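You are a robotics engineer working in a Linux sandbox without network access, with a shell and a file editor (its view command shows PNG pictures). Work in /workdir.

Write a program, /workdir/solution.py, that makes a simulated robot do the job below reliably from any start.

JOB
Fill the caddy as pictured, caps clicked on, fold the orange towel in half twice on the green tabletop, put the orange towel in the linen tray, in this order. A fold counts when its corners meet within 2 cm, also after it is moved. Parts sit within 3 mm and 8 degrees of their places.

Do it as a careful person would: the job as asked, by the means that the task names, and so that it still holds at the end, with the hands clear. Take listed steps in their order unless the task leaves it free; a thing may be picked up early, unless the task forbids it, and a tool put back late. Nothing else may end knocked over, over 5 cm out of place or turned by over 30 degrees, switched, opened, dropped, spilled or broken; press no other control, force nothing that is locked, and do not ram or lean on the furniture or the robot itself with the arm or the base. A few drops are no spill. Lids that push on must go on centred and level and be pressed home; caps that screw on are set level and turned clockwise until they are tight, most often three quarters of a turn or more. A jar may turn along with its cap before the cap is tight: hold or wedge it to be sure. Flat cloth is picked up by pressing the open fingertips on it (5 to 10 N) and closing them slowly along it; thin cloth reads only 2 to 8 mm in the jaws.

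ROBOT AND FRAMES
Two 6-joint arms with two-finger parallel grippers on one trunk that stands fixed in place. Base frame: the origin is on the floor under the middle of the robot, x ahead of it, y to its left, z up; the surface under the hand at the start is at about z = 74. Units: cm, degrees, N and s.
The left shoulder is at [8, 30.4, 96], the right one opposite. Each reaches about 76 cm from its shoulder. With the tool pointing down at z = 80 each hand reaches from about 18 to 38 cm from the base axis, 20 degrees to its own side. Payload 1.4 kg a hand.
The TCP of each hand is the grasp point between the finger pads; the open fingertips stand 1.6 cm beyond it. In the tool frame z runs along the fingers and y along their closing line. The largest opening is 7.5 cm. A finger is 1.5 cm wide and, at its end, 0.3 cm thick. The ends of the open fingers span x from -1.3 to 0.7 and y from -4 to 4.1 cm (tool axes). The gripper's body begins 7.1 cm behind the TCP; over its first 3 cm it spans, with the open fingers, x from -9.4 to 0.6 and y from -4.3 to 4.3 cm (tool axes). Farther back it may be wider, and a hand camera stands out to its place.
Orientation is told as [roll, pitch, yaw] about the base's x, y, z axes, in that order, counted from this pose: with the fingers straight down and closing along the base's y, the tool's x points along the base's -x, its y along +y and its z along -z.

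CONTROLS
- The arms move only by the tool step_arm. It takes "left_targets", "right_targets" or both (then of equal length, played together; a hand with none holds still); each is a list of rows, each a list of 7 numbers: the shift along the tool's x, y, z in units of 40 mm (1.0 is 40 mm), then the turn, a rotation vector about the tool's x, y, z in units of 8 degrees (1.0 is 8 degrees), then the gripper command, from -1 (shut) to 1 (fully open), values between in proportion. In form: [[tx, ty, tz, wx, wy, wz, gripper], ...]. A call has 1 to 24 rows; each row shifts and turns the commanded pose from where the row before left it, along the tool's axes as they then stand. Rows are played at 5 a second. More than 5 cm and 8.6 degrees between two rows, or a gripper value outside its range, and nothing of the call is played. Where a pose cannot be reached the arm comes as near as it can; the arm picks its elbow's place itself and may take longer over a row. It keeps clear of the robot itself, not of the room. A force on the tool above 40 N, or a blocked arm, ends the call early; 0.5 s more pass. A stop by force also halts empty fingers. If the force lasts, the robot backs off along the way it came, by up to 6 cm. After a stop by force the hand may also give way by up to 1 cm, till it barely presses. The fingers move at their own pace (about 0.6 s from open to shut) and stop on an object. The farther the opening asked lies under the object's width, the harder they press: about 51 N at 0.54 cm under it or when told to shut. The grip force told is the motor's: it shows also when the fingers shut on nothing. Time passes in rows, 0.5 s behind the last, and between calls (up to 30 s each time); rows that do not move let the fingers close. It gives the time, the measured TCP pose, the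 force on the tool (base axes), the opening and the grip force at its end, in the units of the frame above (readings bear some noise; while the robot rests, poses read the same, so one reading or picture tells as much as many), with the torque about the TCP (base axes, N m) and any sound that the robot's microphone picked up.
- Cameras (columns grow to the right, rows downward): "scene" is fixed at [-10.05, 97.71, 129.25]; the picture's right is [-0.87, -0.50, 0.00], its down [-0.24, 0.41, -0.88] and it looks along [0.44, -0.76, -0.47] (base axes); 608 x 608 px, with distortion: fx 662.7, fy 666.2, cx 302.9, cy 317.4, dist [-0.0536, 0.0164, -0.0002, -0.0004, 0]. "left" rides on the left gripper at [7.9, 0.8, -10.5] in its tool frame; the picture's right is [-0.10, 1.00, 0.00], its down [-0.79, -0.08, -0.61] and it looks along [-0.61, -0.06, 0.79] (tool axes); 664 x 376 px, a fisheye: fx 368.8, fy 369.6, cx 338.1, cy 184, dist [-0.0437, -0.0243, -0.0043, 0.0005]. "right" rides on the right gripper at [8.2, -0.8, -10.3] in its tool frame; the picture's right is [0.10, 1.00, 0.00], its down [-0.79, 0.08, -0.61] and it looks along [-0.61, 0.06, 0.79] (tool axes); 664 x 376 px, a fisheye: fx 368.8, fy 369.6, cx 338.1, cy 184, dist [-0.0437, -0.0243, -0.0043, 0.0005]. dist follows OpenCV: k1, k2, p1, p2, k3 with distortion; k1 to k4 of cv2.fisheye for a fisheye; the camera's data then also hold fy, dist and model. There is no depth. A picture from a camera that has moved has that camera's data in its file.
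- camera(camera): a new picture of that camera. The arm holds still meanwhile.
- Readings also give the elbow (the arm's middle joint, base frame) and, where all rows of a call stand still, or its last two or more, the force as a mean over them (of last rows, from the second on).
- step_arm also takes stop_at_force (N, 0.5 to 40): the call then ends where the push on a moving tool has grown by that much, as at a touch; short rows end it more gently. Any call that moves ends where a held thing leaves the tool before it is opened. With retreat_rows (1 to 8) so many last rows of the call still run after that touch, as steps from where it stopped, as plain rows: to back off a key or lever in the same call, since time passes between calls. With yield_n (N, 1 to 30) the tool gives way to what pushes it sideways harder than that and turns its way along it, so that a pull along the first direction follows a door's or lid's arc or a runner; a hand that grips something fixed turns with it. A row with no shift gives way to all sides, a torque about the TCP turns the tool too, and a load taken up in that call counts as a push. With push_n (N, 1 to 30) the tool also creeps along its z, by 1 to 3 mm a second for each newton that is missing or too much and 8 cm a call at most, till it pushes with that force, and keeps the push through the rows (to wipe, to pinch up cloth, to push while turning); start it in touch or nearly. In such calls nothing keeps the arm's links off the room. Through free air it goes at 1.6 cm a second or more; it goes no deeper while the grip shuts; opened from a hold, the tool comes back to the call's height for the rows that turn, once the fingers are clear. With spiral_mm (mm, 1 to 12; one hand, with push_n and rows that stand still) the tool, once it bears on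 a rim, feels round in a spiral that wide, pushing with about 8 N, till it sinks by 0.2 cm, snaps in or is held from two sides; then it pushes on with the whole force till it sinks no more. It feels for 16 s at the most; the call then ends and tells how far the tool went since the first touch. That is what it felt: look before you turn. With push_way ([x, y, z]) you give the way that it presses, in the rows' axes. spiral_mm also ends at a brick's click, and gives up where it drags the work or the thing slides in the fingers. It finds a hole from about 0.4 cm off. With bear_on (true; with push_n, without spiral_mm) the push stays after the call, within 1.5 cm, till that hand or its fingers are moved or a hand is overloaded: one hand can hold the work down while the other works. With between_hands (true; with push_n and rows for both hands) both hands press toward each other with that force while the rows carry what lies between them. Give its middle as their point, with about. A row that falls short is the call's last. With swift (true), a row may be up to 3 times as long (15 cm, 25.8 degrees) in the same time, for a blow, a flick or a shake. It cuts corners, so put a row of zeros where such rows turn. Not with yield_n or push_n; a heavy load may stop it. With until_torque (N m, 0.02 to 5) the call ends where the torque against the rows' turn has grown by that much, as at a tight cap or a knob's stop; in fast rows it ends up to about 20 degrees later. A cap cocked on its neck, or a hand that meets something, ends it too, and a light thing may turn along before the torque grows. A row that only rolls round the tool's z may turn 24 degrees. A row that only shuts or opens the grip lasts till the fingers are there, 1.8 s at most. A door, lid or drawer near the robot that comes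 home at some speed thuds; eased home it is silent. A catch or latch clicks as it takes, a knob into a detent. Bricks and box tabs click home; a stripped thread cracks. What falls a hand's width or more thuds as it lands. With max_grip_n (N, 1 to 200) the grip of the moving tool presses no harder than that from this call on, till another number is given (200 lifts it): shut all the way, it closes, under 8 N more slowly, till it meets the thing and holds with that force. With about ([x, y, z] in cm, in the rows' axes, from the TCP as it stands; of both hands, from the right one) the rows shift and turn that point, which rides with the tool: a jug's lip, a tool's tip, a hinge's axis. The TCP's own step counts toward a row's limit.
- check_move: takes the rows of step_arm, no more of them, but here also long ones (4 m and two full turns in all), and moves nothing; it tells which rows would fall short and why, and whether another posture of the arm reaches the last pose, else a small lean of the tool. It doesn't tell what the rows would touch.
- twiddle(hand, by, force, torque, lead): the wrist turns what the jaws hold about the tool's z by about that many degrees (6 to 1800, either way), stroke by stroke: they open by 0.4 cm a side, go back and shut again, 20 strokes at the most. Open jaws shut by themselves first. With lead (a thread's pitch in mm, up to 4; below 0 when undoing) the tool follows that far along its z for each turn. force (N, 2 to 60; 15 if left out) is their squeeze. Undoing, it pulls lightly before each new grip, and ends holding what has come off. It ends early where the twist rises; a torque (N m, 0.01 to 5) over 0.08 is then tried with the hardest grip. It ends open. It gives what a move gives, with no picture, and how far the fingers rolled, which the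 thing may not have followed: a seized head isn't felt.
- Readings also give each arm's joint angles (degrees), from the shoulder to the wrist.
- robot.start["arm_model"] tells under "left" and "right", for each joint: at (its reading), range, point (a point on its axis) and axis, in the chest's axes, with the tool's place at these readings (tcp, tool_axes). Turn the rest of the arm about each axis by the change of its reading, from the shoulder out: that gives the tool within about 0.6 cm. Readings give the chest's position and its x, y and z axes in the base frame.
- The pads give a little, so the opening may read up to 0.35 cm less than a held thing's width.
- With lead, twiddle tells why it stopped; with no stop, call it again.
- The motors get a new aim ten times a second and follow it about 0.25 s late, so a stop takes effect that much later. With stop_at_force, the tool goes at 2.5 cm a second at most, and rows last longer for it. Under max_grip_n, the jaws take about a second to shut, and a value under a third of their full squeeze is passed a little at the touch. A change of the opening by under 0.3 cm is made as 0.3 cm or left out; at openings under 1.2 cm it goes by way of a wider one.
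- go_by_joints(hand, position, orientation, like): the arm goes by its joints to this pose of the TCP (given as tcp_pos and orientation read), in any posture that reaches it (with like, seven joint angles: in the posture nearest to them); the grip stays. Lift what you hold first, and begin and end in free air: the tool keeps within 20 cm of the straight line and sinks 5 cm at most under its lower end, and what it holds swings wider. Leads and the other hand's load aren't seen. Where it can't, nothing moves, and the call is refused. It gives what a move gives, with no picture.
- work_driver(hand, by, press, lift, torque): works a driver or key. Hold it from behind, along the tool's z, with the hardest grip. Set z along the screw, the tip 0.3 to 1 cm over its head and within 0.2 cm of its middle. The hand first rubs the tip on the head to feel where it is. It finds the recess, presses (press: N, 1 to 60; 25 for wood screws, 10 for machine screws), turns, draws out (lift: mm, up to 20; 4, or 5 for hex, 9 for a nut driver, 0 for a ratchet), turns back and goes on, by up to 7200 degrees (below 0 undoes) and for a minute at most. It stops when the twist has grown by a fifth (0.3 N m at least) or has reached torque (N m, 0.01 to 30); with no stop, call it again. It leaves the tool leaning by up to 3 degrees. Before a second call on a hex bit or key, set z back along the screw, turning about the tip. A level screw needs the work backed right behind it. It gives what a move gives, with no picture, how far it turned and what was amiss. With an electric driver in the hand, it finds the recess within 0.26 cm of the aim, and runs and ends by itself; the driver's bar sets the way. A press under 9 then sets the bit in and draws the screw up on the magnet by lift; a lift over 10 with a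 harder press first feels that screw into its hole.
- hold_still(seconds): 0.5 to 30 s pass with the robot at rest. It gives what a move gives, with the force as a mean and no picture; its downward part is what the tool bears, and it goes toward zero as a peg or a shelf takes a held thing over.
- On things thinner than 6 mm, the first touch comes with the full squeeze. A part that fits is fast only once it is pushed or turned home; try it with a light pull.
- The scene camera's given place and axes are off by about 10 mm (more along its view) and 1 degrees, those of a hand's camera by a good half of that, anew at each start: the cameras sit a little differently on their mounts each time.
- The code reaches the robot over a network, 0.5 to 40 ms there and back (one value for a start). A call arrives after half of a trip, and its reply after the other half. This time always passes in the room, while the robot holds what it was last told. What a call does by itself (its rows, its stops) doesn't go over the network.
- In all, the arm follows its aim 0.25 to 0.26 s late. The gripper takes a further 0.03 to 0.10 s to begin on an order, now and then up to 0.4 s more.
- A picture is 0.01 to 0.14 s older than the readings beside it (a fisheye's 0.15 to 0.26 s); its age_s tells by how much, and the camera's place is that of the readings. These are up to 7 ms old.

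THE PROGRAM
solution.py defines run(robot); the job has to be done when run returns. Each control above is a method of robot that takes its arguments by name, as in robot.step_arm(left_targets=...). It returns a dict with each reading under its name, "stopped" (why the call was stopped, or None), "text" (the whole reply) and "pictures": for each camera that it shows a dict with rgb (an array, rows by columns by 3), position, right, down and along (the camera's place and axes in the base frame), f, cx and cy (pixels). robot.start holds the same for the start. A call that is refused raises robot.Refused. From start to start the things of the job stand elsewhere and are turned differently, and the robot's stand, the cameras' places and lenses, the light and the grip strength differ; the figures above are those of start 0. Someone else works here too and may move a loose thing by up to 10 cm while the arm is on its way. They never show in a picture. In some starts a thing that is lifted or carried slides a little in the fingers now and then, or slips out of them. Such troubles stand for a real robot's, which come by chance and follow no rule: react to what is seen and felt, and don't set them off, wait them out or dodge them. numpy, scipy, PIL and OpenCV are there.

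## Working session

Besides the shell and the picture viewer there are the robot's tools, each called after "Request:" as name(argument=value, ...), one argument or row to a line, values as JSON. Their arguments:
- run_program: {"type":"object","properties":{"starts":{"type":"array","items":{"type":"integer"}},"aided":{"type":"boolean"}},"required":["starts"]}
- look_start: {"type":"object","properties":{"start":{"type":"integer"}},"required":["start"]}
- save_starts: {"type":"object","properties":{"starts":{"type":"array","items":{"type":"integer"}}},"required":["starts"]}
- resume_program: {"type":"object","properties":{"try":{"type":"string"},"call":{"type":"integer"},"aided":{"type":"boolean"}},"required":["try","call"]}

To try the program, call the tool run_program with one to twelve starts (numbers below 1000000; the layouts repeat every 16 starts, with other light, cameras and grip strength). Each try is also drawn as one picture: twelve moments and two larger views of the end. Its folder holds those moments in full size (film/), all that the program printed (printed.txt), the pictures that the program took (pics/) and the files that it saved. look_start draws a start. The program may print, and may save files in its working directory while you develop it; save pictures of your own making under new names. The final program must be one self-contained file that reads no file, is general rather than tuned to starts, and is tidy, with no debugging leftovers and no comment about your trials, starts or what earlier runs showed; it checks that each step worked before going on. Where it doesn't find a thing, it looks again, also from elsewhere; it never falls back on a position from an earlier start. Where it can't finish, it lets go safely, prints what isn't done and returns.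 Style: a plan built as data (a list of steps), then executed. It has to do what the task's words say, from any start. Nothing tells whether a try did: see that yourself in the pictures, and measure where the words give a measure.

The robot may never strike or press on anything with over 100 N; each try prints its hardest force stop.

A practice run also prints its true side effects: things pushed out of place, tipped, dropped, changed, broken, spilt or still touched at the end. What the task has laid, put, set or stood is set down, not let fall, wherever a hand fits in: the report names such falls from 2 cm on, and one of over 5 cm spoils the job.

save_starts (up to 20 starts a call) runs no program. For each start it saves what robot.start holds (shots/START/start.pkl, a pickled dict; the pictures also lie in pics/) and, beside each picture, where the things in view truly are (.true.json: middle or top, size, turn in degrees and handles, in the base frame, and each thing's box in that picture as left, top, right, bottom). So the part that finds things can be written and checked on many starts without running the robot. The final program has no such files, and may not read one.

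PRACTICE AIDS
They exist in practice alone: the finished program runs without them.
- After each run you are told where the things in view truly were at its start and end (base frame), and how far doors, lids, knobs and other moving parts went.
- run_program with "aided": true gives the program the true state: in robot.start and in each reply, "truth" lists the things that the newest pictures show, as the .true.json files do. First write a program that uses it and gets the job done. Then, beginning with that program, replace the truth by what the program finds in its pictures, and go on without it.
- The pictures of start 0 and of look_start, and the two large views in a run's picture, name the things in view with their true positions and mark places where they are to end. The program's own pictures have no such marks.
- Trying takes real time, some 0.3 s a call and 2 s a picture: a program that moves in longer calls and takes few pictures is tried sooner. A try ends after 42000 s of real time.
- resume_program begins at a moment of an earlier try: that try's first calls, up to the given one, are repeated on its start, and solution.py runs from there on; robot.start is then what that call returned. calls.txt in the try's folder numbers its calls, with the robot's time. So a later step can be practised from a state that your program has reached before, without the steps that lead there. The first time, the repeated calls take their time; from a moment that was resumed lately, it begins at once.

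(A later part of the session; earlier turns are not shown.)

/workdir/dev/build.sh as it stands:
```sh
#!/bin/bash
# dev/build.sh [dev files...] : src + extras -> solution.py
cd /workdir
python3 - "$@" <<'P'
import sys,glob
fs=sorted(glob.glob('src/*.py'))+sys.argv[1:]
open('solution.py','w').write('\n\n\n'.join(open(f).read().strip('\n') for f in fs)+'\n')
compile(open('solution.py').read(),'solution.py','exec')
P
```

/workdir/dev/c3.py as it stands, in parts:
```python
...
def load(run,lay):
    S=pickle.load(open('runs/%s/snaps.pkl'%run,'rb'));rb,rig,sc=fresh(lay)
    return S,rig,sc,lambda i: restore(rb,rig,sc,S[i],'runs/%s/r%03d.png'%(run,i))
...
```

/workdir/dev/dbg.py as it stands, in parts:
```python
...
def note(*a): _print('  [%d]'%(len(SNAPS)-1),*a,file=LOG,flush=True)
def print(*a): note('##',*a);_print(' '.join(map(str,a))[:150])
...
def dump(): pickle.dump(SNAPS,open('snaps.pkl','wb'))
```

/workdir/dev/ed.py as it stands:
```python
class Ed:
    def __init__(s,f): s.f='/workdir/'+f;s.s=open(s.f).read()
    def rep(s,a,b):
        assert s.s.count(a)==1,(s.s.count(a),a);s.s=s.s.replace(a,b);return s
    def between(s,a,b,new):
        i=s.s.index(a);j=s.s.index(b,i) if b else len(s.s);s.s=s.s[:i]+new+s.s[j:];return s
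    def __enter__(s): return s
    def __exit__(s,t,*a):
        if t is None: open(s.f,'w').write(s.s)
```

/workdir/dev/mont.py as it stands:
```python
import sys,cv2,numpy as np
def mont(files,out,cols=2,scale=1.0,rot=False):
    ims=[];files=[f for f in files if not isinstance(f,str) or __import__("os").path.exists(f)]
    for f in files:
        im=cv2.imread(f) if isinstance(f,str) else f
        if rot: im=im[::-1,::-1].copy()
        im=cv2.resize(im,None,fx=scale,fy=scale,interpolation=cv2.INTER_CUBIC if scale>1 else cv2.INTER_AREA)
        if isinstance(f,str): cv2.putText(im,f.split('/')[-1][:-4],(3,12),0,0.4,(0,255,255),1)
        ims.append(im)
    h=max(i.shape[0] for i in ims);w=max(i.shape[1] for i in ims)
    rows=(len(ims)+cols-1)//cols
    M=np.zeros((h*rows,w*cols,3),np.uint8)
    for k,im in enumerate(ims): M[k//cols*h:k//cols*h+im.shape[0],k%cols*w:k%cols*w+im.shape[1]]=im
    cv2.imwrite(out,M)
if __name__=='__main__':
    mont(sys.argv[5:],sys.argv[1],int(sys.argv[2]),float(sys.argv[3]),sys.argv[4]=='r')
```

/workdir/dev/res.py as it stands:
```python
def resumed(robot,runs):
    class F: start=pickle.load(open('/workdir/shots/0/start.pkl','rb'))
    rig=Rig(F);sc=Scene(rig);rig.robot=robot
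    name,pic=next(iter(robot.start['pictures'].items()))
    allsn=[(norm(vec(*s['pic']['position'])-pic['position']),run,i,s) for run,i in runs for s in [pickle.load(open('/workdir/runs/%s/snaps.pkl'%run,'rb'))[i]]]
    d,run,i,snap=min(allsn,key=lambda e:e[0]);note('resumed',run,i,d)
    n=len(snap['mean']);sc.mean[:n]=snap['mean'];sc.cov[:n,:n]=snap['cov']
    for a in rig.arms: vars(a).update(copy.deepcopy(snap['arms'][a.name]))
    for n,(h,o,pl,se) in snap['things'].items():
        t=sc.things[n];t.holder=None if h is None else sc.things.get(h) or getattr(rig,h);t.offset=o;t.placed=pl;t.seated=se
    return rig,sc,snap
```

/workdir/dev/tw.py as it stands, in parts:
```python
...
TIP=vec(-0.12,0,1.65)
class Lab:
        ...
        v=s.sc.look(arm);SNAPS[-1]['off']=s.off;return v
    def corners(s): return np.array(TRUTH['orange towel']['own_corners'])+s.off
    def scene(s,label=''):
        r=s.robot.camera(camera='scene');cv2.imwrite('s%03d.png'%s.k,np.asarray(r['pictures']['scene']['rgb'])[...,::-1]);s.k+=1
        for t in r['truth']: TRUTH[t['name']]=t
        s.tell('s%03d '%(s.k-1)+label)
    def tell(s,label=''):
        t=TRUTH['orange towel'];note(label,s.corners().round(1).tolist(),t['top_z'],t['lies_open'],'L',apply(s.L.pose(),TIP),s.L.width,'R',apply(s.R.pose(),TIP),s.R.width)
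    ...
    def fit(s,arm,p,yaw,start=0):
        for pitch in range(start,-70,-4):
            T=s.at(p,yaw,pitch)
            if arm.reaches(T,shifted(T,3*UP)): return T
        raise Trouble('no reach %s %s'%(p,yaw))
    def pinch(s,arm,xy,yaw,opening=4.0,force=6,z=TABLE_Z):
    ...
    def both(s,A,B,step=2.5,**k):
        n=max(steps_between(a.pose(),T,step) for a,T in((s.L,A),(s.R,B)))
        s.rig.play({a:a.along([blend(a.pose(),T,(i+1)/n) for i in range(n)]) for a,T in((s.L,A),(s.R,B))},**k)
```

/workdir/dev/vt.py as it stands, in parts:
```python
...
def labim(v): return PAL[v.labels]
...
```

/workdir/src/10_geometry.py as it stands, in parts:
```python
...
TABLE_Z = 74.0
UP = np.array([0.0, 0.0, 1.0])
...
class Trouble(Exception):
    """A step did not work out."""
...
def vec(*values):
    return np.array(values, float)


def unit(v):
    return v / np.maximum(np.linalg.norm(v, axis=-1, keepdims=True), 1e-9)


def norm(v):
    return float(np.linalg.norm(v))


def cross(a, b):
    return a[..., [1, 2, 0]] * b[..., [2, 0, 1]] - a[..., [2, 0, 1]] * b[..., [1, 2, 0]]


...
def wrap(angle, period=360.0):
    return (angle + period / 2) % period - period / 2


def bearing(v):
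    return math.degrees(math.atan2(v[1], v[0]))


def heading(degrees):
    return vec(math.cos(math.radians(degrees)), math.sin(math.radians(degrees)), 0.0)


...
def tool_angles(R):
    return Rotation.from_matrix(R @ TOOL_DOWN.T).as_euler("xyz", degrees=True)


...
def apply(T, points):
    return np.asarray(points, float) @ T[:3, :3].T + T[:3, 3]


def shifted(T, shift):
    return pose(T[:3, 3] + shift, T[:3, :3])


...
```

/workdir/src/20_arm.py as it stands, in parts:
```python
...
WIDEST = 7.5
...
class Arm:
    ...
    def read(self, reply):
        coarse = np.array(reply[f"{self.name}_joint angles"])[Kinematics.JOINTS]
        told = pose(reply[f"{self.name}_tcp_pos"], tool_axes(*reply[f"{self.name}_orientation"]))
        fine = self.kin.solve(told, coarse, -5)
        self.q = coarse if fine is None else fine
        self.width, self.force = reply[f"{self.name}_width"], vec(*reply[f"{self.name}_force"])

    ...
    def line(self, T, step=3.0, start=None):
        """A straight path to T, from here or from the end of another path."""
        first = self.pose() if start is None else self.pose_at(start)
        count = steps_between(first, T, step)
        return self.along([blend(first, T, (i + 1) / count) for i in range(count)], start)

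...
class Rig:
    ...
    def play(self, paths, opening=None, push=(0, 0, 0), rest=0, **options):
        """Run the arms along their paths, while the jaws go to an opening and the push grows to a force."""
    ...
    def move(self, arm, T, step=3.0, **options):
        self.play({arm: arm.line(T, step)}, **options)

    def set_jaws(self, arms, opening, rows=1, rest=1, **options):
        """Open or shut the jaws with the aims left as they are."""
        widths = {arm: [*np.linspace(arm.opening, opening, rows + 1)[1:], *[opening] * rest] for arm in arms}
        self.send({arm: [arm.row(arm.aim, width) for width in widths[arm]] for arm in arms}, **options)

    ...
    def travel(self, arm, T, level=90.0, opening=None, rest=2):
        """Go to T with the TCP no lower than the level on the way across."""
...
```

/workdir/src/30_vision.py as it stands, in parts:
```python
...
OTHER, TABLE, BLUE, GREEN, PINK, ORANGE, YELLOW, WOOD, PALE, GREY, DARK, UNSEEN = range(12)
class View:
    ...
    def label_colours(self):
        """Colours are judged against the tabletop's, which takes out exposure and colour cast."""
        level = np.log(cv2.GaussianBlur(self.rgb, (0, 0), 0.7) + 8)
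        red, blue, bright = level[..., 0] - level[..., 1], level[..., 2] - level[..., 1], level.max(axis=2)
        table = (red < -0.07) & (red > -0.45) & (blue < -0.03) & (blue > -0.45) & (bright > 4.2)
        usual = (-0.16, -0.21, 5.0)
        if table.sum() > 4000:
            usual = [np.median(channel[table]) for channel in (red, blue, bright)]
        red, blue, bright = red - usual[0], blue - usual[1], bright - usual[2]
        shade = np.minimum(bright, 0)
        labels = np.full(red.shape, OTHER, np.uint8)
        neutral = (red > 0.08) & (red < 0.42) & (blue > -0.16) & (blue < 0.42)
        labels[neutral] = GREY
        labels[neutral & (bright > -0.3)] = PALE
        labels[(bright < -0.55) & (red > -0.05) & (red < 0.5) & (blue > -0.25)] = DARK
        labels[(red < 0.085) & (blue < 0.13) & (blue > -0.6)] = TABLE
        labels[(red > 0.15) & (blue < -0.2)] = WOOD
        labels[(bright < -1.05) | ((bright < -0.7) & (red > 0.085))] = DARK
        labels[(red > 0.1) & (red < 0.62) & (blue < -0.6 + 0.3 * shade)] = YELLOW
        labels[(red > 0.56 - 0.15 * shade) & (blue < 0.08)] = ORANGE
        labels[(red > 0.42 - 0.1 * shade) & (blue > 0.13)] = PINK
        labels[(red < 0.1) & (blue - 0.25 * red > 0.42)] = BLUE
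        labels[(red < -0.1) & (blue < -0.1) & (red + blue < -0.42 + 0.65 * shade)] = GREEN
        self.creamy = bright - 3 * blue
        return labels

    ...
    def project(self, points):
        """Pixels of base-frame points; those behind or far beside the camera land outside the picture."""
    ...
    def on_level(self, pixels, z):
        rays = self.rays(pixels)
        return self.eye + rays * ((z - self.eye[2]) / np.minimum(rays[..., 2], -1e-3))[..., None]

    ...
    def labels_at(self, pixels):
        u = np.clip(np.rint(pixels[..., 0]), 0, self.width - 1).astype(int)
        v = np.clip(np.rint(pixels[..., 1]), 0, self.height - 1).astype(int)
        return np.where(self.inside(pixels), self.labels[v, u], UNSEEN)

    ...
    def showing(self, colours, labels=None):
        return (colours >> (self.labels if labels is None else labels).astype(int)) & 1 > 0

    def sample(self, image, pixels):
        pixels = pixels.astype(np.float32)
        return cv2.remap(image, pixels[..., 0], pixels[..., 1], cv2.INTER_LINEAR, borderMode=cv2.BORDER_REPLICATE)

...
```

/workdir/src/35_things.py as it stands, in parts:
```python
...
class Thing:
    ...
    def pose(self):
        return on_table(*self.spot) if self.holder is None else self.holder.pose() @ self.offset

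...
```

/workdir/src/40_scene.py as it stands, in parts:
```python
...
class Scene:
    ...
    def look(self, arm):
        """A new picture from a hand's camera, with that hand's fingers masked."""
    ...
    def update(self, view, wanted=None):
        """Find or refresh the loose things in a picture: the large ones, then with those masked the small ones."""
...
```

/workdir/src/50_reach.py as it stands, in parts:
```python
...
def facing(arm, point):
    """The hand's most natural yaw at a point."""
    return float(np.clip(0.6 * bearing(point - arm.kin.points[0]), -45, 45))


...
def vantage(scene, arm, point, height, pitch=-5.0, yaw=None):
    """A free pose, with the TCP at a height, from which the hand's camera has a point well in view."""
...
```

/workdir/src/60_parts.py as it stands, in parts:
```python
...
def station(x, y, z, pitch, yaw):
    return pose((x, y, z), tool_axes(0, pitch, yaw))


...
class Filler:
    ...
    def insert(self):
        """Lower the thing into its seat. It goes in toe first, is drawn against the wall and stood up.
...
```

View /workdir/v/m.png

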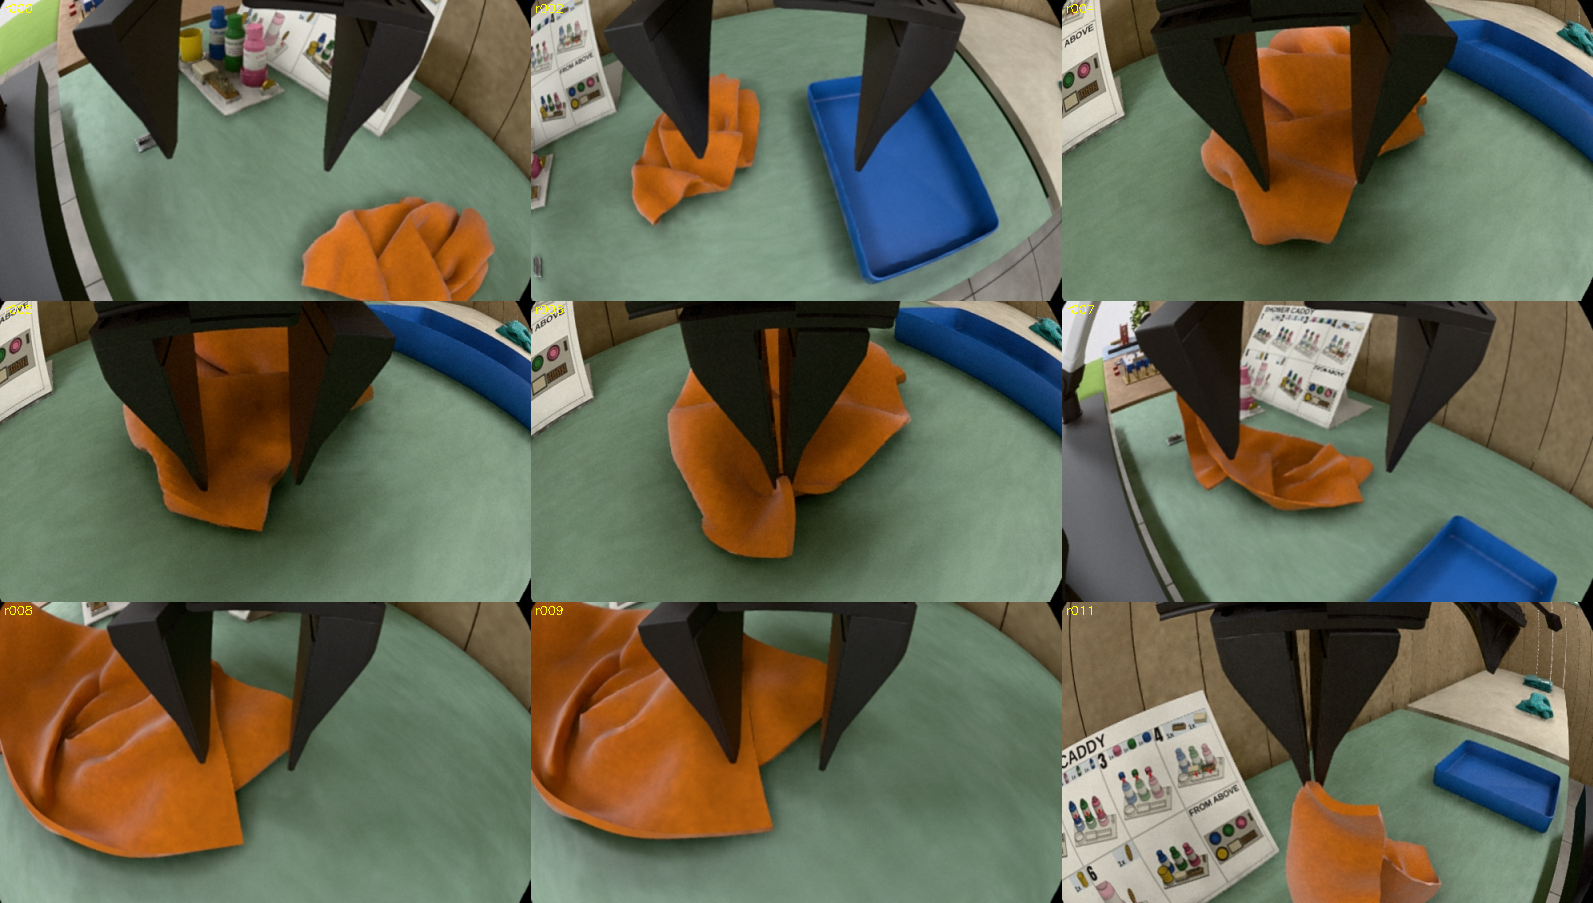

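```bash
cd /workdir && cat dev/c3.py && cat > dev/f1.py <<'P'
exec(open('/workdir/dev/c3.py').read().split("if __name__")[0])
S,rig,sc,go=load('022_start19',3)
ims=[]
for i in (0,2,4,7,8,9):
    a=go(i);v=sc.look(a);ims.append(labim(v)[::-1,::-1].copy())
mont(ims,'/workdir/v/m.png',3,0.7)
P
python3 dev/f1.py
```

```text
exec(open('/workdir/dev/rp.py').read())
def load(run,lay):
    S=pickle.load(open('runs/%s/snaps.pkl'%run,'rb'));rb,rig,sc=fresh(lay)
    return S,rig,sc,lambda i: restore(rb,rig,sc,S[i],'runs/%s/r%03d.png'%(run,i))
if __name__=='__main__':
  S,rig,sc,go=load('015_start25',9)
  for i in range(41,50):
    a=go(i);print(i,a.q,a.aim,a.pose()[:3,3],a.kin.forward(a.aim)[:3,3],a.adrift)
  print(a.kin.limits)
  for i in range(28,35):
    a=go(i);print(i,a.errors,sc.caddy.spot)
  S,rig,sc,go=load('015_start32',0)
  for i in list(range(57,69))+list(range(74,82)):
    a=go(i);n='soap' if i<70 else 'brush';t=sc.things[n];tr={x['name']:x for x in S[i]['truth']}
    C=inverse(sc.caddy.pose());x=tr.get(NAMES[n]);c=tr.get(NAMES['caddy'])
    print(i,'est',(C@t.pose())[:3,3],Rotation.from_matrix((C@t.pose())[:3,:3]).as_euler('xyz',True),'tool',tool_angles((C@a.pose())[:3,:3]),'true',x and c and (np.array(x['centre'])-c['centre'],x['yaw'],x.get('tilt'),c['yaw']))
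```

View /workdir/v/m.png

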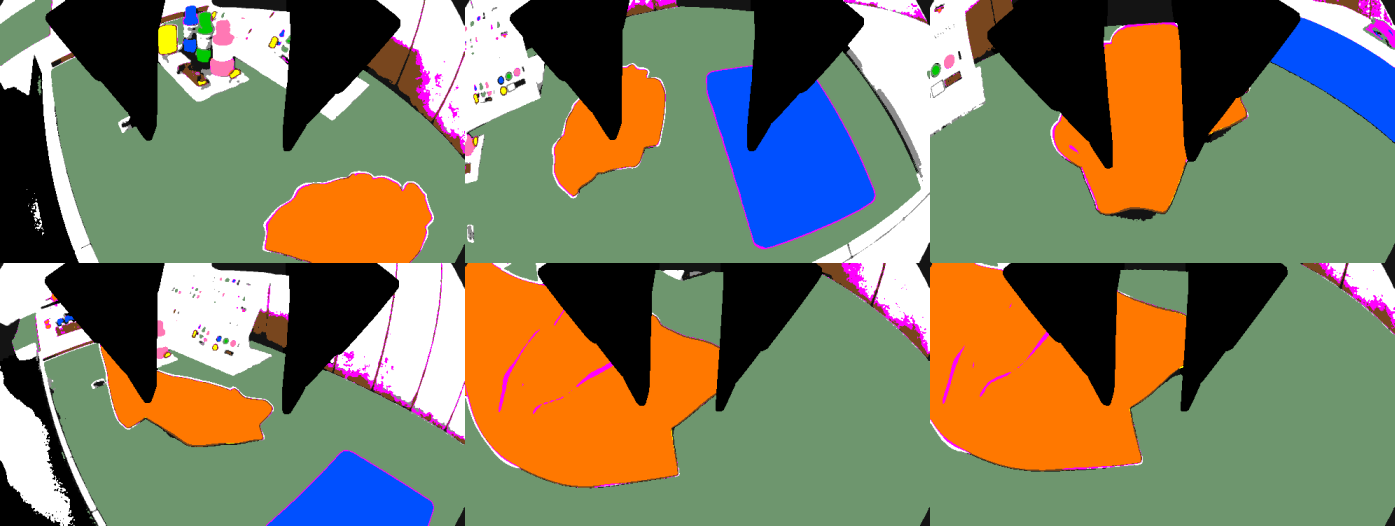

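```bash
cd /workdir && python3 - <<'P'
import sys;sys.path.insert(0,'dev')
from ed import Ed
with Ed('src/30_vision.py') as e:
    e.rep("        self.creamy = bright - 3 * blue\n","        self.creamy, self.ruddy = bright - 3 * blue, red\n")
P
cat > src/70_cloth.py <<'P'
# ---------------------------------------------------------------- the towel in pictures

CLOTH = 0.5
PACE = 0.15

# A corner of the towel's outline: its point, the ways of its two edges (the cloth lies anticlockwise from
# the first), its angle, and how far it is from being a sharp meeting of straight edges.
Corner = namedtuple("Corner", "point edges angle flaw")


def inward(corner):
    return unit(corner.edges[0] + corner.edges[1])


def line_through(points):
    """The middle, direction and scatter of points that lie along a line."""
    middle = points.mean(axis=0)
    _, spread, axes = np.linalg.svd(points - middle, full_matrices=False)
    return middle, axes[0] * np.sign(axes[0] @ (points[-1] - points[0])), spread[1] / math.sqrt(len(points))


def meeting(a, along_a, b, along_b):
    return a + along_a * cross(b - a, along_b)[2] / (cross(along_a, along_b)[2] or 1e-9)


class Silhouette:
    """The towel's outline in a picture, laid on the table: evenly spaced points, anticlockwise from above."""

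    def __init__(self, view, thick=CLOTH):
        self.view = view
        core = cv2.morphologyEx((view.labels == ORANGE).astype(np.uint8), cv2.MORPH_OPEN, np.ones((5, 5), np.uint8))
        rim = (cv2.dilate(core, np.ones((11, 11), np.uint8)) > 0) & (view.ruddy > 0.27) & (view.labels != UNSEEN)
        self.mask, self.loops = np.zeros(core.shape, np.uint8), []
        for contour in cv2.findContours(rim.astype(np.uint8), cv2.RETR_EXTERNAL, cv2.CHAIN_APPROX_NONE)[0]:
            if cv2.contourArea(contour) > 250:
                self.trace(contour, thick)

    def trace(self, contour, thick):
        view, pixels = self.view, contour[:, 0].astype(float)
        smooth = ndimage.gaussian_filter1d(pixels, 2.0, axis=0, mode="wrap")
        normals = unit(np.roll(smooth, -1, axis=0) - np.roll(smooth, 1, axis=0))[:, ::-1] * (-1, 1)
        pixels = ndimage.gaussian_filter1d(pixels, 0.8, axis=0, mode="wrap") + 0.3 * normals
        foot = view.on_level(pixels, TABLE_Z)
        if np.median(foot[:, 0]) > 85 or np.median(np.abs(foot[:, 1])) > 75:
            return
        cv2.fillPoly(self.mask, [contour], 1)
        beyond = np.array([view.labels_at(pixels + reach * normals) for reach in (3, 6, 9)])
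        free = (beyond != UNSEEN).all(axis=0) & view.showing(1 << TABLE | 1 << DARK, beyond).any(axis=0)
        outward = unit(view.on_level(pixels + normals, TABLE_Z) - foot)
        tangent = cross(UP[None], outward)
        out = unit(cross(unit(view.on_level(np.roll(smooth, -1, axis=0), TABLE_Z) - view.on_level(np.roll(smooth, 1, axis=0), TABLE_Z)), UP[None]))
        turned_away = np.einsum("ij,ij->i", out, foot - view.eye) > 0
        points = view.on_level(pixels, TABLE_Z + thick * ndimage.uniform_filter1d(turned_away * 1.0, 3, mode="wrap"))
        points[:, 2] = TABLE_Z
        run = np.r_[0, np.cumsum(np.minimum(np.linalg.norm(np.diff(points, axis=0), axis=1), 3.0))]
        even = np.arange(0, run[-1], PACE)
        self.loops.append((np.column_stack([np.interp(even, run, axis) for axis in points.T]), np.interp(even, run, free) > 0.99))

    def border(self):
        """The points at which the towel meets the bare table."""
        return np.vstack([np.zeros((0, 3))] + [points[free] for points, free in self.loops])

    def covers(self, points):
        """For points on the table: 1 where the towel shows, 0 where something else does, nan where nothing does."""
        pixels = self.view.project(points)
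        shown = self.view.sample(self.mask, pixels.reshape(1, -1, 2)).reshape(pixels.shape[:-1])
        return np.where(self.view.labels_at(pixels) == UNSEEN, np.nan, shown)

    def corners(self, reach=3.0):
        """Where two straight edges meet at about a right angle, the plainest first."""
        found, far = [], round(reach / PACE)
        for points, free in self.loops:
            if len(points) < 4 * far:
                continue
            ahead, behind = (unit(np.roll(points, -k, axis=0) - points) for k in (far // 2, -far // 2))
            bend = np.degrees(np.arctan2(cross(ahead, behind)[:, 2], np.einsum("ij,ij->i", ahead, behind))) % 360
            for i in np.flatnonzero((bend == ndimage.minimum_filter1d(bend, far, mode="wrap")) & (bend < 135)):
                sides = [np.arange(i + 3 * way, i + far * way, way) % len(points) for way in (1, -1)]
                sides = [side[:np.argmin(np.r_[free[side], False])] for side in sides]
                if min(map(len, sides)) > 0.45 * far and free[i]:
                    (a, first, rough_a), (b, second, rough_b) = (line_through(points[side]) for side in sides)
                    point, angle = meeting(a, first, b, second), (bearing(second) - bearing(first)) % 360
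                    blunt = np.linalg.norm(points[np.arange(i - 4, i + 5) % len(points)] - point, axis=1).min()
                    flaw = blunt + 4 * (rough_a + rough_b) + abs(angle - 90) / 60
                    found.append(Corner(point, np.array([first, second]), angle, flaw))
        return sorted(found, key=lambda corner: corner.flaw)
P
cat > dev/f2.py <<'P'
exec(open('/workdir/dev/c3.py').read().split("if __name__")[0])
def show(v,sil,cs,extra=()):
    im=np.ascontiguousarray(v.rgb[...,::-1].astype(np.uint8))
    for c in cs:
        p=v.project(np.array([c.point+2*c.edges[0],c.point,c.point+2*c.edges[1]])+(0,0,.25));cv2.polylines(im,[np.rint(p).astype(np.int32)],False,(255,255,0),1)
    for q in extra: cv2.circle(im,tuple(np.rint(v.project(q)).astype(int)),3,(255,0,255),-1)
    im=im[::-1,::-1].copy()
    for c in cs: cv2.putText(im,'%.2f'%c.flaw,tuple(np.rint((663,375)-v.project(c.point)+(5,10)).astype(int)),0,0.5,(255,255,255),1)
    return im
if __name__=='__main__':
  S,rig,sc,go=load(sys.argv[1],int(sys.argv[2]))
  ims=[]
  for i in map(int,sys.argv[3:]):
    a=go(i);v=sc.look(a);t=time.time();sil=Silhouette(v);cs=sil.corners()
    tr=[x for x in S[i]['truth'] if 'towel' in x['name']]
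    print(i,round(time.time()-t,2),[(c.point[:2].round(1).tolist(),round(c.angle),round(c.flaw,2)) for c in cs], tr and (np.array(tr[0]['own_corners'])+S[i].get('off',0)).round(1).tolist())
    ims.append(show(v,sil,cs))
  mont(ims,'/workdir/v/m.png',3,0.8)
P
python3 dev/f2.py 022_start19 3 0 2 4 7 8 9
```

```text
0 0.0 [([36.3, -10.7], 100, np.float64(0.4)), ([61.0, -27.4], 103, np.float64(0.74))] [[46.4, -14.7, 74.2], [61.0, -21.8, 74.3], [57.5, -30.0, 74.9], [38.1, -12.6, 74.3]]
2 0.0 [([36.3, -12.3], 88, np.float64(0.86)), ([39.7, -24.0], 116, np.float64(0.92)), ([63.8, -25.7], 115, np.float64(1.0)), ([42.9, -28.1], 116, np.float64(1.12)), ([60.9, -28.5], 125, np.float64(1.45))] [[46.4, -14.7, 74.2], [61.0, -21.8, 74.3], [57.5, -30.0, 74.9], [38.1, -12.6, 74.3]]
4 0.0 [([39.3, -9.4], 103, np.float64(0.69)), ([40.9, -25.5], 126, np.float64(0.74)), ([37.2, -13.2], 109, np.float64(0.75)), ([76.7, -32.0], 112, np.float64(0.96))] [[46.4, -14.7, 74.2], [61.0, -21.8, 74.3], [57.5, -30.0, 74.9], [38.1, -12.6, 74.3]]
7 0.0 [([30.5, -4.3], 89, np.float64(0.39)), ([48.9, -24.0], 94, np.float64(0.44)), ([57.7, -8.1], 116, np.float64(1.53))] [[31.0, -4.4, 74.3], [56.3, -16.0, 74.3], [49.1, -24.0, 74.3], [32.3, 8.0, 90.7]]
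8 0.0 [([48.4, -24.7], 91, np.float64(0.16))] [[31.0, -4.4, 74.3], [56.3, -16.0, 74.3], [49.1, -24.0, 74.3], [32.4, 7.4, 90.7]]
9 0.0 [([48.1, -25.2], 83, np.float64(0.32))] [[31.0, -4.4, 74.3], [56.3, -16.1, 74.4], [48.9, -24.4, 74.3], [32.4, 7.5, 90.7]]
```

View /workdir/v/m.png

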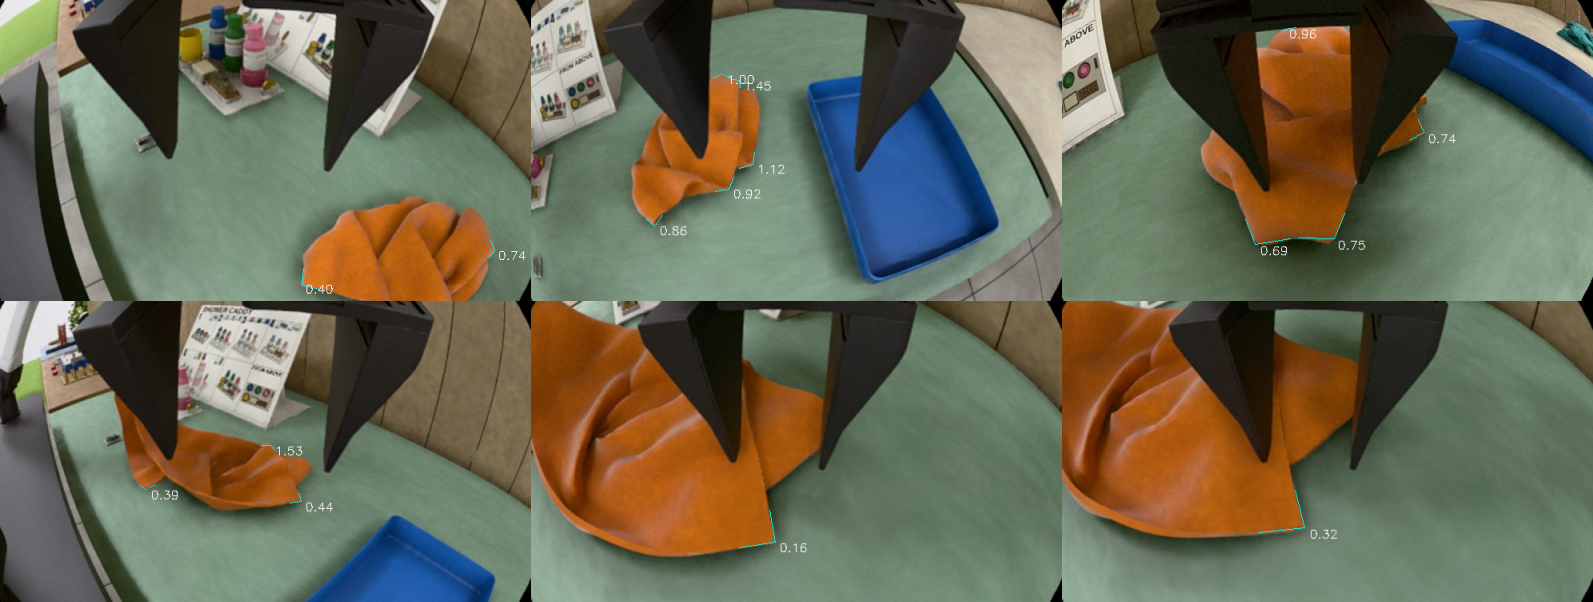

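```bash
cd /workdir && cat >> dev/tw.py <<'P'
    def near(s,arm,p,within=4.0,thick=CLOTH):
        v=s.look(arm);cs=[c for c in Silhouette(v,thick).corners() if norm((c.point-p)[:2])<within]
        note('corners',[(c.point[:2].round(2).tolist(),round(c.angle),round(float(c.flaw),2)) for c in cs])
        return min(cs,key=lambda c:c.flaw+0.1*norm((c.point-p)[:2])) if cs else None
    def grab(s,arm,p,way,opening=4.0,a=0.9,b=1.0,force=6,thick=CLOTH,rows=8,pitch=0,lift=3,z=TABLE_Z,grip=200):
        """pinch at the corner near p, closing along the edge nearest to way"""
        rig=s.rig;p=vec(*p[:2],TABLE_Z)
        def plan(c):
            k=int(np.argmax(c.edges@way));along=c.edges[k];into=cross(UP,along)*(1-2*k)
            q=c.point+along*(opening/2+a)+into*b
            yaw=facing(arm,q);yaw+=wrap(bearing(into)-yaw,180)
            return s.fit(arm,(*q[:2],z),yaw,pitch),q
        rig.travel(arm,vantage(s.sc,arm,p,86,-5),88,opening)
        c=s.near(arm,p,4,thick)
        if c is None: raise Trouble('no corner')
        T,q=plan(c);rig.travel(arm,shifted(T,(2.0+thick)*UP),84,opening)
        c=s.near(arm,c.point,2,thick) or c;T,q=plan(c)
        s.nip(arm,T,force,rows,lift,grip)
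    def nip(s,arm,T,force=6,rows=8,lift=3,grip=200):
        rig=s.rig
        rig.move(arm,T,0.7);a=apply(arm.pose(),TIP);g=arm.goal
        rig.play({arm:[g]*2},push=-force*UP,rest=1);b=apply(arm.pose(),TIP);f=arm.force;s.look(arm)
        rig.set_jaws([arm],0.0,rows=rows,rest=3,max_grip_n=grip);c=apply(arm.pose(),TIP)
        note('pinch',apply(T,TIP),tool_angles(T[:3,:3]),a,b,f,c,arm.force,'w',arm.width)
        rig.play({arm:[g]+arm.line(shifted(T,lift*UP),1.0,g)},rest=1);s.look(arm);s.tell('pinched')
P
cat > dev/e15.py <<'P'
def run(robot):
    b=Lab(robot);rig,sc,L,R=b.rig,b.sc,b.L,b.R
    try:
        rig.travel(L,station(30,44,99,-10,0),93,WIDEST)
        for st in ((32,-8,96,-5,50),(36,0,92,-10,30),(28,-30,100,5,-20),(32,-45,95,10,0)):
            rig.travel(R,station(*st),93,WIDEST);note([t.name for t in sc.update(b.look(R))],sc.tray.spot)
        b.scene();C=b.corners();m=C.mean(axis=0)
        rig.travel(R,station(26,-36,100,-20,40),93)
        d=unit((m-C[3])*(1,1,0));b.pinch(L,C[3]+1.0*d+1.0*cross(UP,d),bearing(d),3.0)
        y0=bearing(d);x=min(m[0],44)
        rig.move(L,b.fit(L,(x,m[1]+6,100),y0),2.5)
        rig.move(L,b.fit(L,(x,m[1]+10,114),y0),2.5)
        rig.move(L,b.fit(L,(x-8,m[1]+28,90),y0),2.5);b.look(R);b.scene()
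        C=b.corners();b.grab(R,C[2],heading(150))
        b.both(b.fit(L,(40,8,104),-10),b.fit(R,(40,-24,104),10),rest=5);b.scene();b.look(L);b.look(R)
        for w in (36,38,40):
            b.both(b.fit(L,(40,-8+w/2,104),0),b.fit(R,(40,-8-w/2,104),0),rest=3);b.scene(str(w));note(L.force,R.force);b.look(L);b.look(R)
    except Trouble as e: print('TROUBLE',e)
    finally: dump()
P
dev/build.sh dev/dbg.py dev/res.py dev/tw.py dev/e15.py
```

```text
(no output)
```

Request:
resume_program(
  try="018_start19",
  call=321,
  aided=true,
)

```text
start 19: the program ran to its end; ended at 530 s after 50 calls; force stops 0; side effects: kit towel is still touched; picture: runs/023_start19/film.png
truly, at the start (base frame, cm): shampoo bottle middle [37.7, 28.3, 79.1], turned 106.0 degrees; shower gel bottle middle [30.6, 25.3, 79.1], turned -142.0 degrees; conditioner bottle middle [23.1, 5.9, 79.1], turned -79.0 degrees; tooth mug middle [50.5, 47.9, 77.5], turned 121.0 degrees; guest soap middle [30.7, 37.0, 75.1], turned -88.0 degrees; small nail brush middle [21.4, 41.3, 75.2], turned -54.0 degrees; shower coin middle [31.2, 18.2, 75.8], turned -92.0 degrees; blue bottle cap middle [21.6, 31.5, 75.0], turned -120.0 degrees; green bottle cap middle [22.4, 26.7, 75.0], turned 0.0 degrees; pink bottle cap middle [32.9, 11.2, 75.0], turned -81.0 degrees; orange towel middle [49.4, -18.9, 76.1], its own corners [[45.7, -14.4, 74.2], [60.3, -21.5, 74.3], [56.8, -29.7, 74.9], [37.4, -12.3, 74.3]], 25% lying open; green tabletop top [52.0, -11.0, 74.0], turned 90.0 degrees; kit basket top [37.2, -47.9, 74.4], turned -92.0 degrees; token holder middle [31.4, 18.2, 74.7], turned -92.0 degrees; shower caddy middle [50.0, 26.5, 75.7], turned -90.0 degrees; linen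 tray middle [37.2, -47.9, 76.2], turned -92.0 degrees
truly, at the end (base frame, cm): shampoo bottle middle [53.3, 33.8, 79.9], turned 109.0 degrees; shower gel bottle middle [53.3, 27.6, 79.9], turned -134.0 degrees; conditioner bottle middle [53.4, 21.3, 79.9], turned -46.0 degrees; tooth mug middle [47.0, 34.3, 78.3], turned 111.0 degrees; guest soap middle [46.8, 28.2, 75.9], turned -90.0 degrees; small nail brush middle [46.8, 21.6, 76.1], turned -90.0 degrees; shower coin middle [53.3, 16.9, 76.1], turned -90.0 degrees; blue bottle cap middle [53.3, 33.8, 84.9], turned 110.0 degrees; green bottle cap middle [53.3, 27.6, 84.9], turned 106.0 degrees; pink bottle cap middle [53.4, 21.3, 84.9], turned -70.0 degrees; orange towel middle [42.6, -20.7, 83.5], its own corners [[45.4, -14.3, 74.3], [44.7, -25.3, 81.0], [40.9, -27.1, 101.8], [37.0, -10.9, 74.3]], 21% lying open; green tabletop top [52.0, -11.0, 74.0], turned 90.0 degrees; kit basket top [37.2, -47.9, 74.4], turned -92.0 degrees; token holder middle [31.3, 18.3, 74.7], turned -92.0 degrees; shower caddy middle [50.1, 26.6, 75.7], turned -90.0 degrees; linen tray middle [37.2, -47.9, 76.2], turned -92.0 degrees
```

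```bash
cd /workdir; cat runs/023_start19/log.txt | cut -c1-260; python3 dev/mont.py v/m.png 3 0.7 r runs/023_start19/r00{4,5,6,8,9}.png runs/023_start19/r01{0,1,3,5}.png
```

```text
  [-1] resumed 018_start19 106 0.03316624790355597
  [0] ['blue bottle', 'green bottle', 'caddy'] [0. 0. 0.]
  [1] ['caddy', 'coin holder'] [0. 0. 0.]
  [2] ['tray', 'caddy'] [ 37.04 -48.44  -2.26]
  [3] ['tray'] [ 36.74 -48.53  -2.41]
  [3] s000  [[46.4, -14.7, 74.2], [61.0, -21.8, 74.3], [57.5, -30.0, 74.9], [38.1, -12.6, 74.3]] 80.2 0.25 L [30.33 43.92 97.32] 7.5 R [ 31.72 -45.    93.26] 7.5
  [5] pinch [ 39.45 -12.25  74.3 ] [  0.   -16.   -29.56] [ 39.6  -12.58  75.23] [ 39.52 -12.52  74.99] [-4.3  5.5 11.7] [ 39.81 -12.44  74.86] [-2.1  1.7 12.5] w 0.0
  [6] pinched [[46.4, -14.7, 74.2], [61.0, -21.8, 74.3], [57.5, -30.0, 74.9], [37.7, -11.3, 74.3]] 80.2 0.27 L [ 39.46 -11.94  76.33] 0.0 R [ 26.29 -35.62  98.56] 7.5
  [7] s001  [[46.4, -14.7, 74.2], [61.0, -21.8, 74.3], [57.5, -30.0, 74.9], [37.7, -11.3, 74.3]] 80.2 0.27 L [36.11  8.25 89.9 ] 0.0 R [ 26.25 -35.67  98.51] 7.5
  [8] corners [([56.75, -31.02], 109, 0.68), ([57.18, -29.25], 199, 4.45)]
  [9] corners []
  [10] pinch [ 53.78 -30.24  74.  ] [  0.    0.  -85.8] [ 53.76 -30.37  74.01] [ 53.61 -30.3   73.84] [-2.5  0.2  6.3] [ 53.56 -30.31  73.83] [ 1.2 -1.5  6.3] w 0.76
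  [11] pinched [[46.4, -14.7, 74.2], [61.1, -21.9, 74.3], [56.2, -30.1, 75.6], [37.7, -11.3, 74.3]] 81.0 0.26 L [36.08  8.27 89.9 ] 0.0 R [ 53.75 -30.08  76.79] 0.51
  [11] s002  [[46.2, -14.6, 74.3], [45.0, -23.7, 81.6], [41.2, -23.3, 102.5], [37.7, -11.2, 74.3]] 106.2 0.2 L [ 39.95   8.05 103.79] 0.0 R [ 39.84 -24.12 104.55] 0.32
  [13] s003 36 [[46.2, -14.6, 74.3], [45.0, -24.4, 80.7], [41.4, -25.1, 101.7], [37.7, -11.2, 74.3]] 105.4 0.2 L [ 40.    10.12 103.84] 0.0 R [ 40.   -25.91 103.78] 0.32
  [13] [ 2.6 -1.2  1.7] [0.3 1.4 0.6]
  [15] s004 38 [[46.2, -14.6, 74.3], [45.2, -24.9, 80.8], [41.4, -26.2, 101.8], [37.7, -11.2, 74.3]] 105.5 0.2 L [ 40.05  10.88 104.09] 0.0 R [ 39.97 -26.97 103.82] 0.32
  [15] [ 3.5 -2.7  3.4] [3.  0.6 0.2]
  [17] s005 40 [[46.1, -14.6, 74.3], [45.4, -25.5, 81.0], [41.6, -27.4, 101.8], [37.7, -11.2, 74.3]] 105.6 0.21 L [ 40.04  11.93 103.82] 0.0 R [ 40.28 -28.03 103.86] 0.32
  [17] [ 3.9 -3.3  2.6] [-4.5  1.  -4.2]
```

View /workdir/v/m.png

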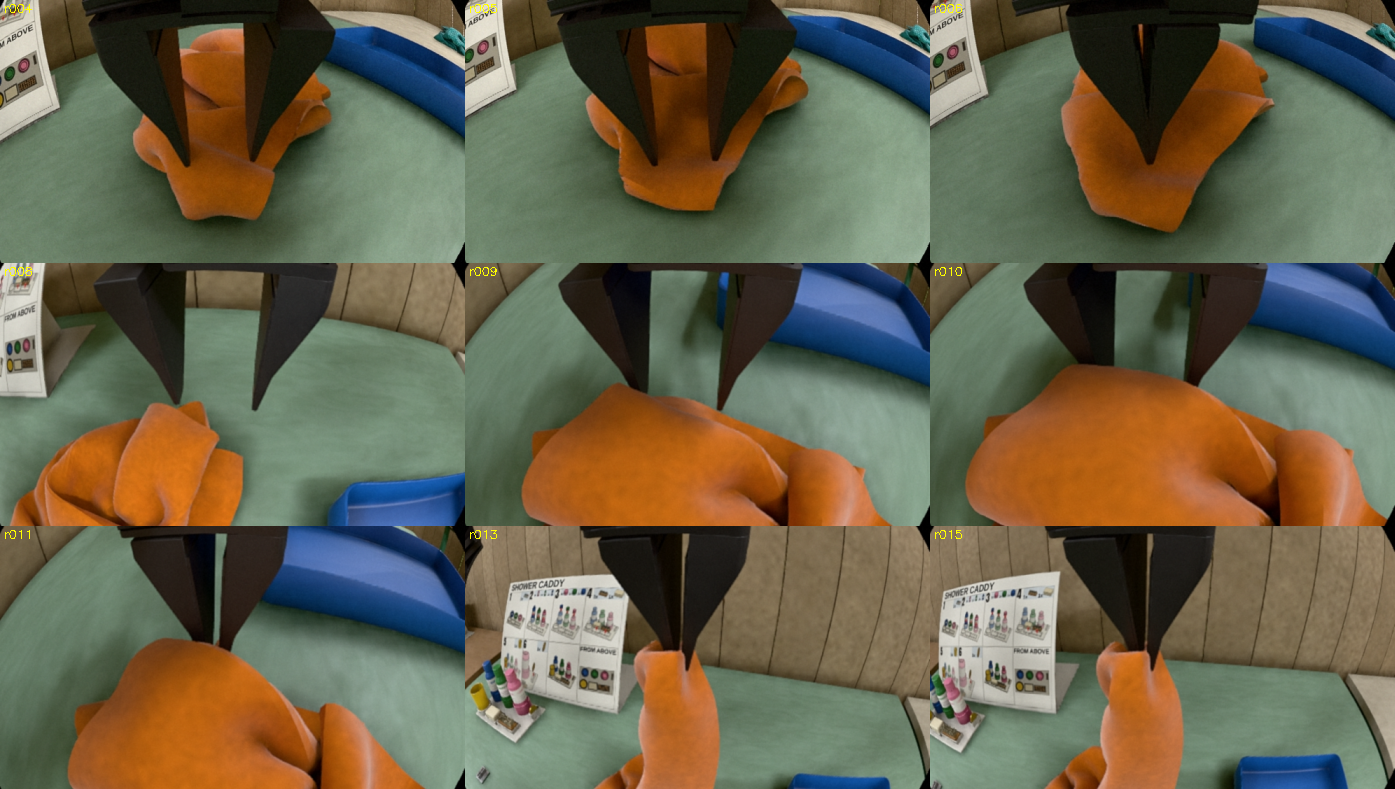

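```bash
cd /workdir && cat > dev/e16.py <<'P'
def run(robot):
    b=Lab(robot);rig,sc,L,R=b.rig,b.sc,b.L,b.R
    try:
        rig.travel(L,station(30,44,99,-10,0),93,WIDEST)
        for st in ((32,-8,96,-5,50),(36,0,92,-10,30),(28,-30,100,5,-20)):
            rig.travel(R,station(*st),93,WIDEST);note([t.name for t in sc.update(b.look(R))],sc.tray.spot)
        b.scene();C=b.corners();m=C.mean(axis=0)
        rig.travel(R,station(26,-36,100,-20,40),93)
        d=unit((m-C[3])*(1,1,0))
        for k in (1.5,3.5):
            b.pinch(L,C[3]+k*d+0.7*cross(UP,d),bearing(d),6.0)
            if L.width>0.1: break
        y0=bearing(d);x=min(m[0],44)
        rig.move(L,b.fit(L,(x,m[1]+6,100),y0),2.5)
        rig.move(L,b.fit(L,(x,m[1]+10,114),y0),2.5)
        rig.move(L,b.fit(L,(x-8,m[1]+28,90),y0),2.5);b.look(R);b.scene()
        for w in (5.5,7.4):
            C=b.corners();b.grab(R,C[2],heading(150),w,0.8,1.3)
            if R.width>0.1: break
        b.both(b.fit(L,(40,8,104),-10),b.fit(R,(40,-24,104),10),rest=5);b.scene();b.look(L);b.look(R)
        for w in (35,38):
            b.both(b.fit(L,(40,-8+w/2,104),0),b.fit(R,(40,-8-w/2,104),0),rest=3);b.scene(str(w));note(L.force,R.force);b.look(L);b.look(R)
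        for x,z in ((52,101),(50,97),(42,88),(32,78),(28,76)):
            b.both(b.fit(L,(x,-8+w/2,z),0),b.fit(R,(x,-8-w/2,z),0),rest=2);b.scene(str((x,z)))
        b.look(L);b.look(R)
    except Trouble as e: print('TROUBLE',e)
    finally: dump()
P
dev/build.sh dev/dbg.py dev/res.py dev/tw.py dev/e16.py
```

```text
(no output)
```

Request:
resume_program(
  try="018_start19",
  call=321,
  aided=true,
)

```text
start 19: the program ran to its end; ended at 510 s after 25 calls; force stops 0; side effects: kit towel is still touched; picture: runs/024_start19/film.png
truly, at the start (base frame, cm): shampoo bottle middle [37.7, 28.3, 79.1], turned 106.0 degrees; shower gel bottle middle [30.6, 25.3, 79.1], turned -142.0 degrees; conditioner bottle middle [23.1, 5.9, 79.1], turned -79.0 degrees; tooth mug middle [50.5, 47.9, 77.5], turned 121.0 degrees; guest soap middle [30.7, 37.0, 75.1], turned -88.0 degrees; small nail brush middle [21.4, 41.3, 75.2], turned -54.0 degrees; shower coin middle [31.2, 18.2, 75.8], turned -92.0 degrees; blue bottle cap middle [21.6, 31.5, 75.0], turned -120.0 degrees; green bottle cap middle [22.4, 26.7, 75.0], turned 0.0 degrees; pink bottle cap middle [32.9, 11.2, 75.0], turned -81.0 degrees; orange towel middle [49.4, -18.9, 76.1], its own corners [[45.7, -14.4, 74.2], [60.3, -21.5, 74.3], [56.8, -29.7, 74.9], [37.4, -12.3, 74.3]], 25% lying open; green tabletop top [52.0, -11.0, 74.0], turned 90.0 degrees; kit basket top [37.2, -47.9, 74.4], turned -92.0 degrees; token holder middle [31.4, 18.2, 74.7], turned -92.0 degrees; shower caddy middle [50.0, 26.5, 75.7], turned -90.0 degrees; linen tray middle [37.2, -47.9, 76.2], turned -92.0 degrees
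truly, at the end (base frame, cm): shampoo bottle middle [53.3, 33.8, 79.9], turned 109.0 degrees; shower gel bottle middle [53.3, 27.6, 79.9], turned -134.0 degrees; conditioner bottle middle [53.4, 21.3, 79.9], turned -46.0 degrees; tooth mug middle [47.0, 34.3, 78.3], turned 111.0 degrees; guest soap middle [46.8, 28.2, 75.9], turned -90.0 degrees; small nail brush middle [46.8, 21.6, 76.1], turned -90.0 degrees; shower coin middle [53.3, 16.9, 76.1], turned -90.0 degrees; blue bottle cap middle [53.3, 33.8, 84.9], turned 110.0 degrees; green bottle cap middle [53.3, 27.6, 84.9], turned 106.0 degrees; pink bottle cap middle [53.4, 21.3, 84.9], turned -70.0 degrees; orange towel middle [41.5, -2.3, 77.5], its own corners [[35.7, 4.0, 74.3], [49.9, -26.4, 74.3], [47.6, -6.9, 74.3], [33.6, 7.6, 93.1]], 39% lying open; green tabletop top [52.0, -11.0, 74.0], turned 90.0 degrees; token holder middle [31.3, 18.3, 74.7], turned -92.0 degrees; shower caddy middle [50.1, 26.6, 75.7], turned -90.0 degrees; leaflet middle [69.6, 19.9, 87.3], turned -85.0 degrees; linen tray middle [37.2, -47.9, 76.2], turned -92.0 degrees
TROUBLE no corner
```

```bash
cd /workdir; cat runs/024_start19/log.txt | cut -c1-260; ls runs/024_start19 | tr '\n' ' '
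```

```text
  [-1] resumed 018_start19 106 0.03316624790355597
  [0] ['caddy', 'green bottle', 'blue bottle'] [0. 0. 0.]
  [1] ['caddy', 'coin holder'] [0. 0. 0.]
  [2] ['tray'] [ 36.97 -48.63  -1.82]
  [2] s000  [[46.4, -14.7, 74.2], [61.0, -21.8, 74.3], [57.5, -30.0, 74.9], [38.1, -12.6, 74.3]] 80.2 0.25 L [30.22 43.95 97.32] 7.5 R [ 27.8  -29.85  98.61] 7.5
  [4] pinch [ 39.74 -12.76  74.3 ] [  0.   -16.   -29.56] [ 39.51 -12.7   75.  ] [ 39.49 -12.65  74.82] [ 0.5 -3.8 14.8] [ 40.37 -12.07  74.87] [ 2.1 -3.1 13.8] w 0.82
  [5] pinched [[46.4, -14.7, 74.2], [61.0, -21.8, 74.3], [57.5, -30.0, 74.9], [37.4, -12.3, 79.1]] 80.2 0.25 L [ 39.87 -12.41  76.44] 0.78 R [ 26.53 -35.73  98.59] 7.5
  [6] s001  [[36.4, 3.7, 74.3], [50.6, -26.7, 74.3], [48.3, -7.2, 74.3], [34.3, 7.3, 93.1]] 93.3 0.39 L [36.1   8.12 89.91] 0.74 R [ 26.56 -35.74  98.59] 7.5
  [7] corners []
  [7] ## TROUBLE no corner
calls.txt film film.png log.txt o000.jpg o001.jpg o002.jpg pics printed.txt r000.png r001.png r002.png r003.png r004.png r005.png r006.png r007.png s000.png s001.png snaps.pkl solution.py 
```

```bash
cd /workdir && python3 - <<'P'
import sys;sys.path.insert(0,'dev')
from mont import mont
import cv2
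R='runs/024_start19/'
ims=[cv2.imread(R+'r%03d.png'%i)[::-1,::-1].copy() for i in (4,5,6,7)]+[cv2.resize(cv2.imread(R+'s001.png')[200:400,130:480],None,fx=1.88,fy=1.88)]
mont(ims,'v/m.png',3,0.75)
P
```

```text
(no output)
```

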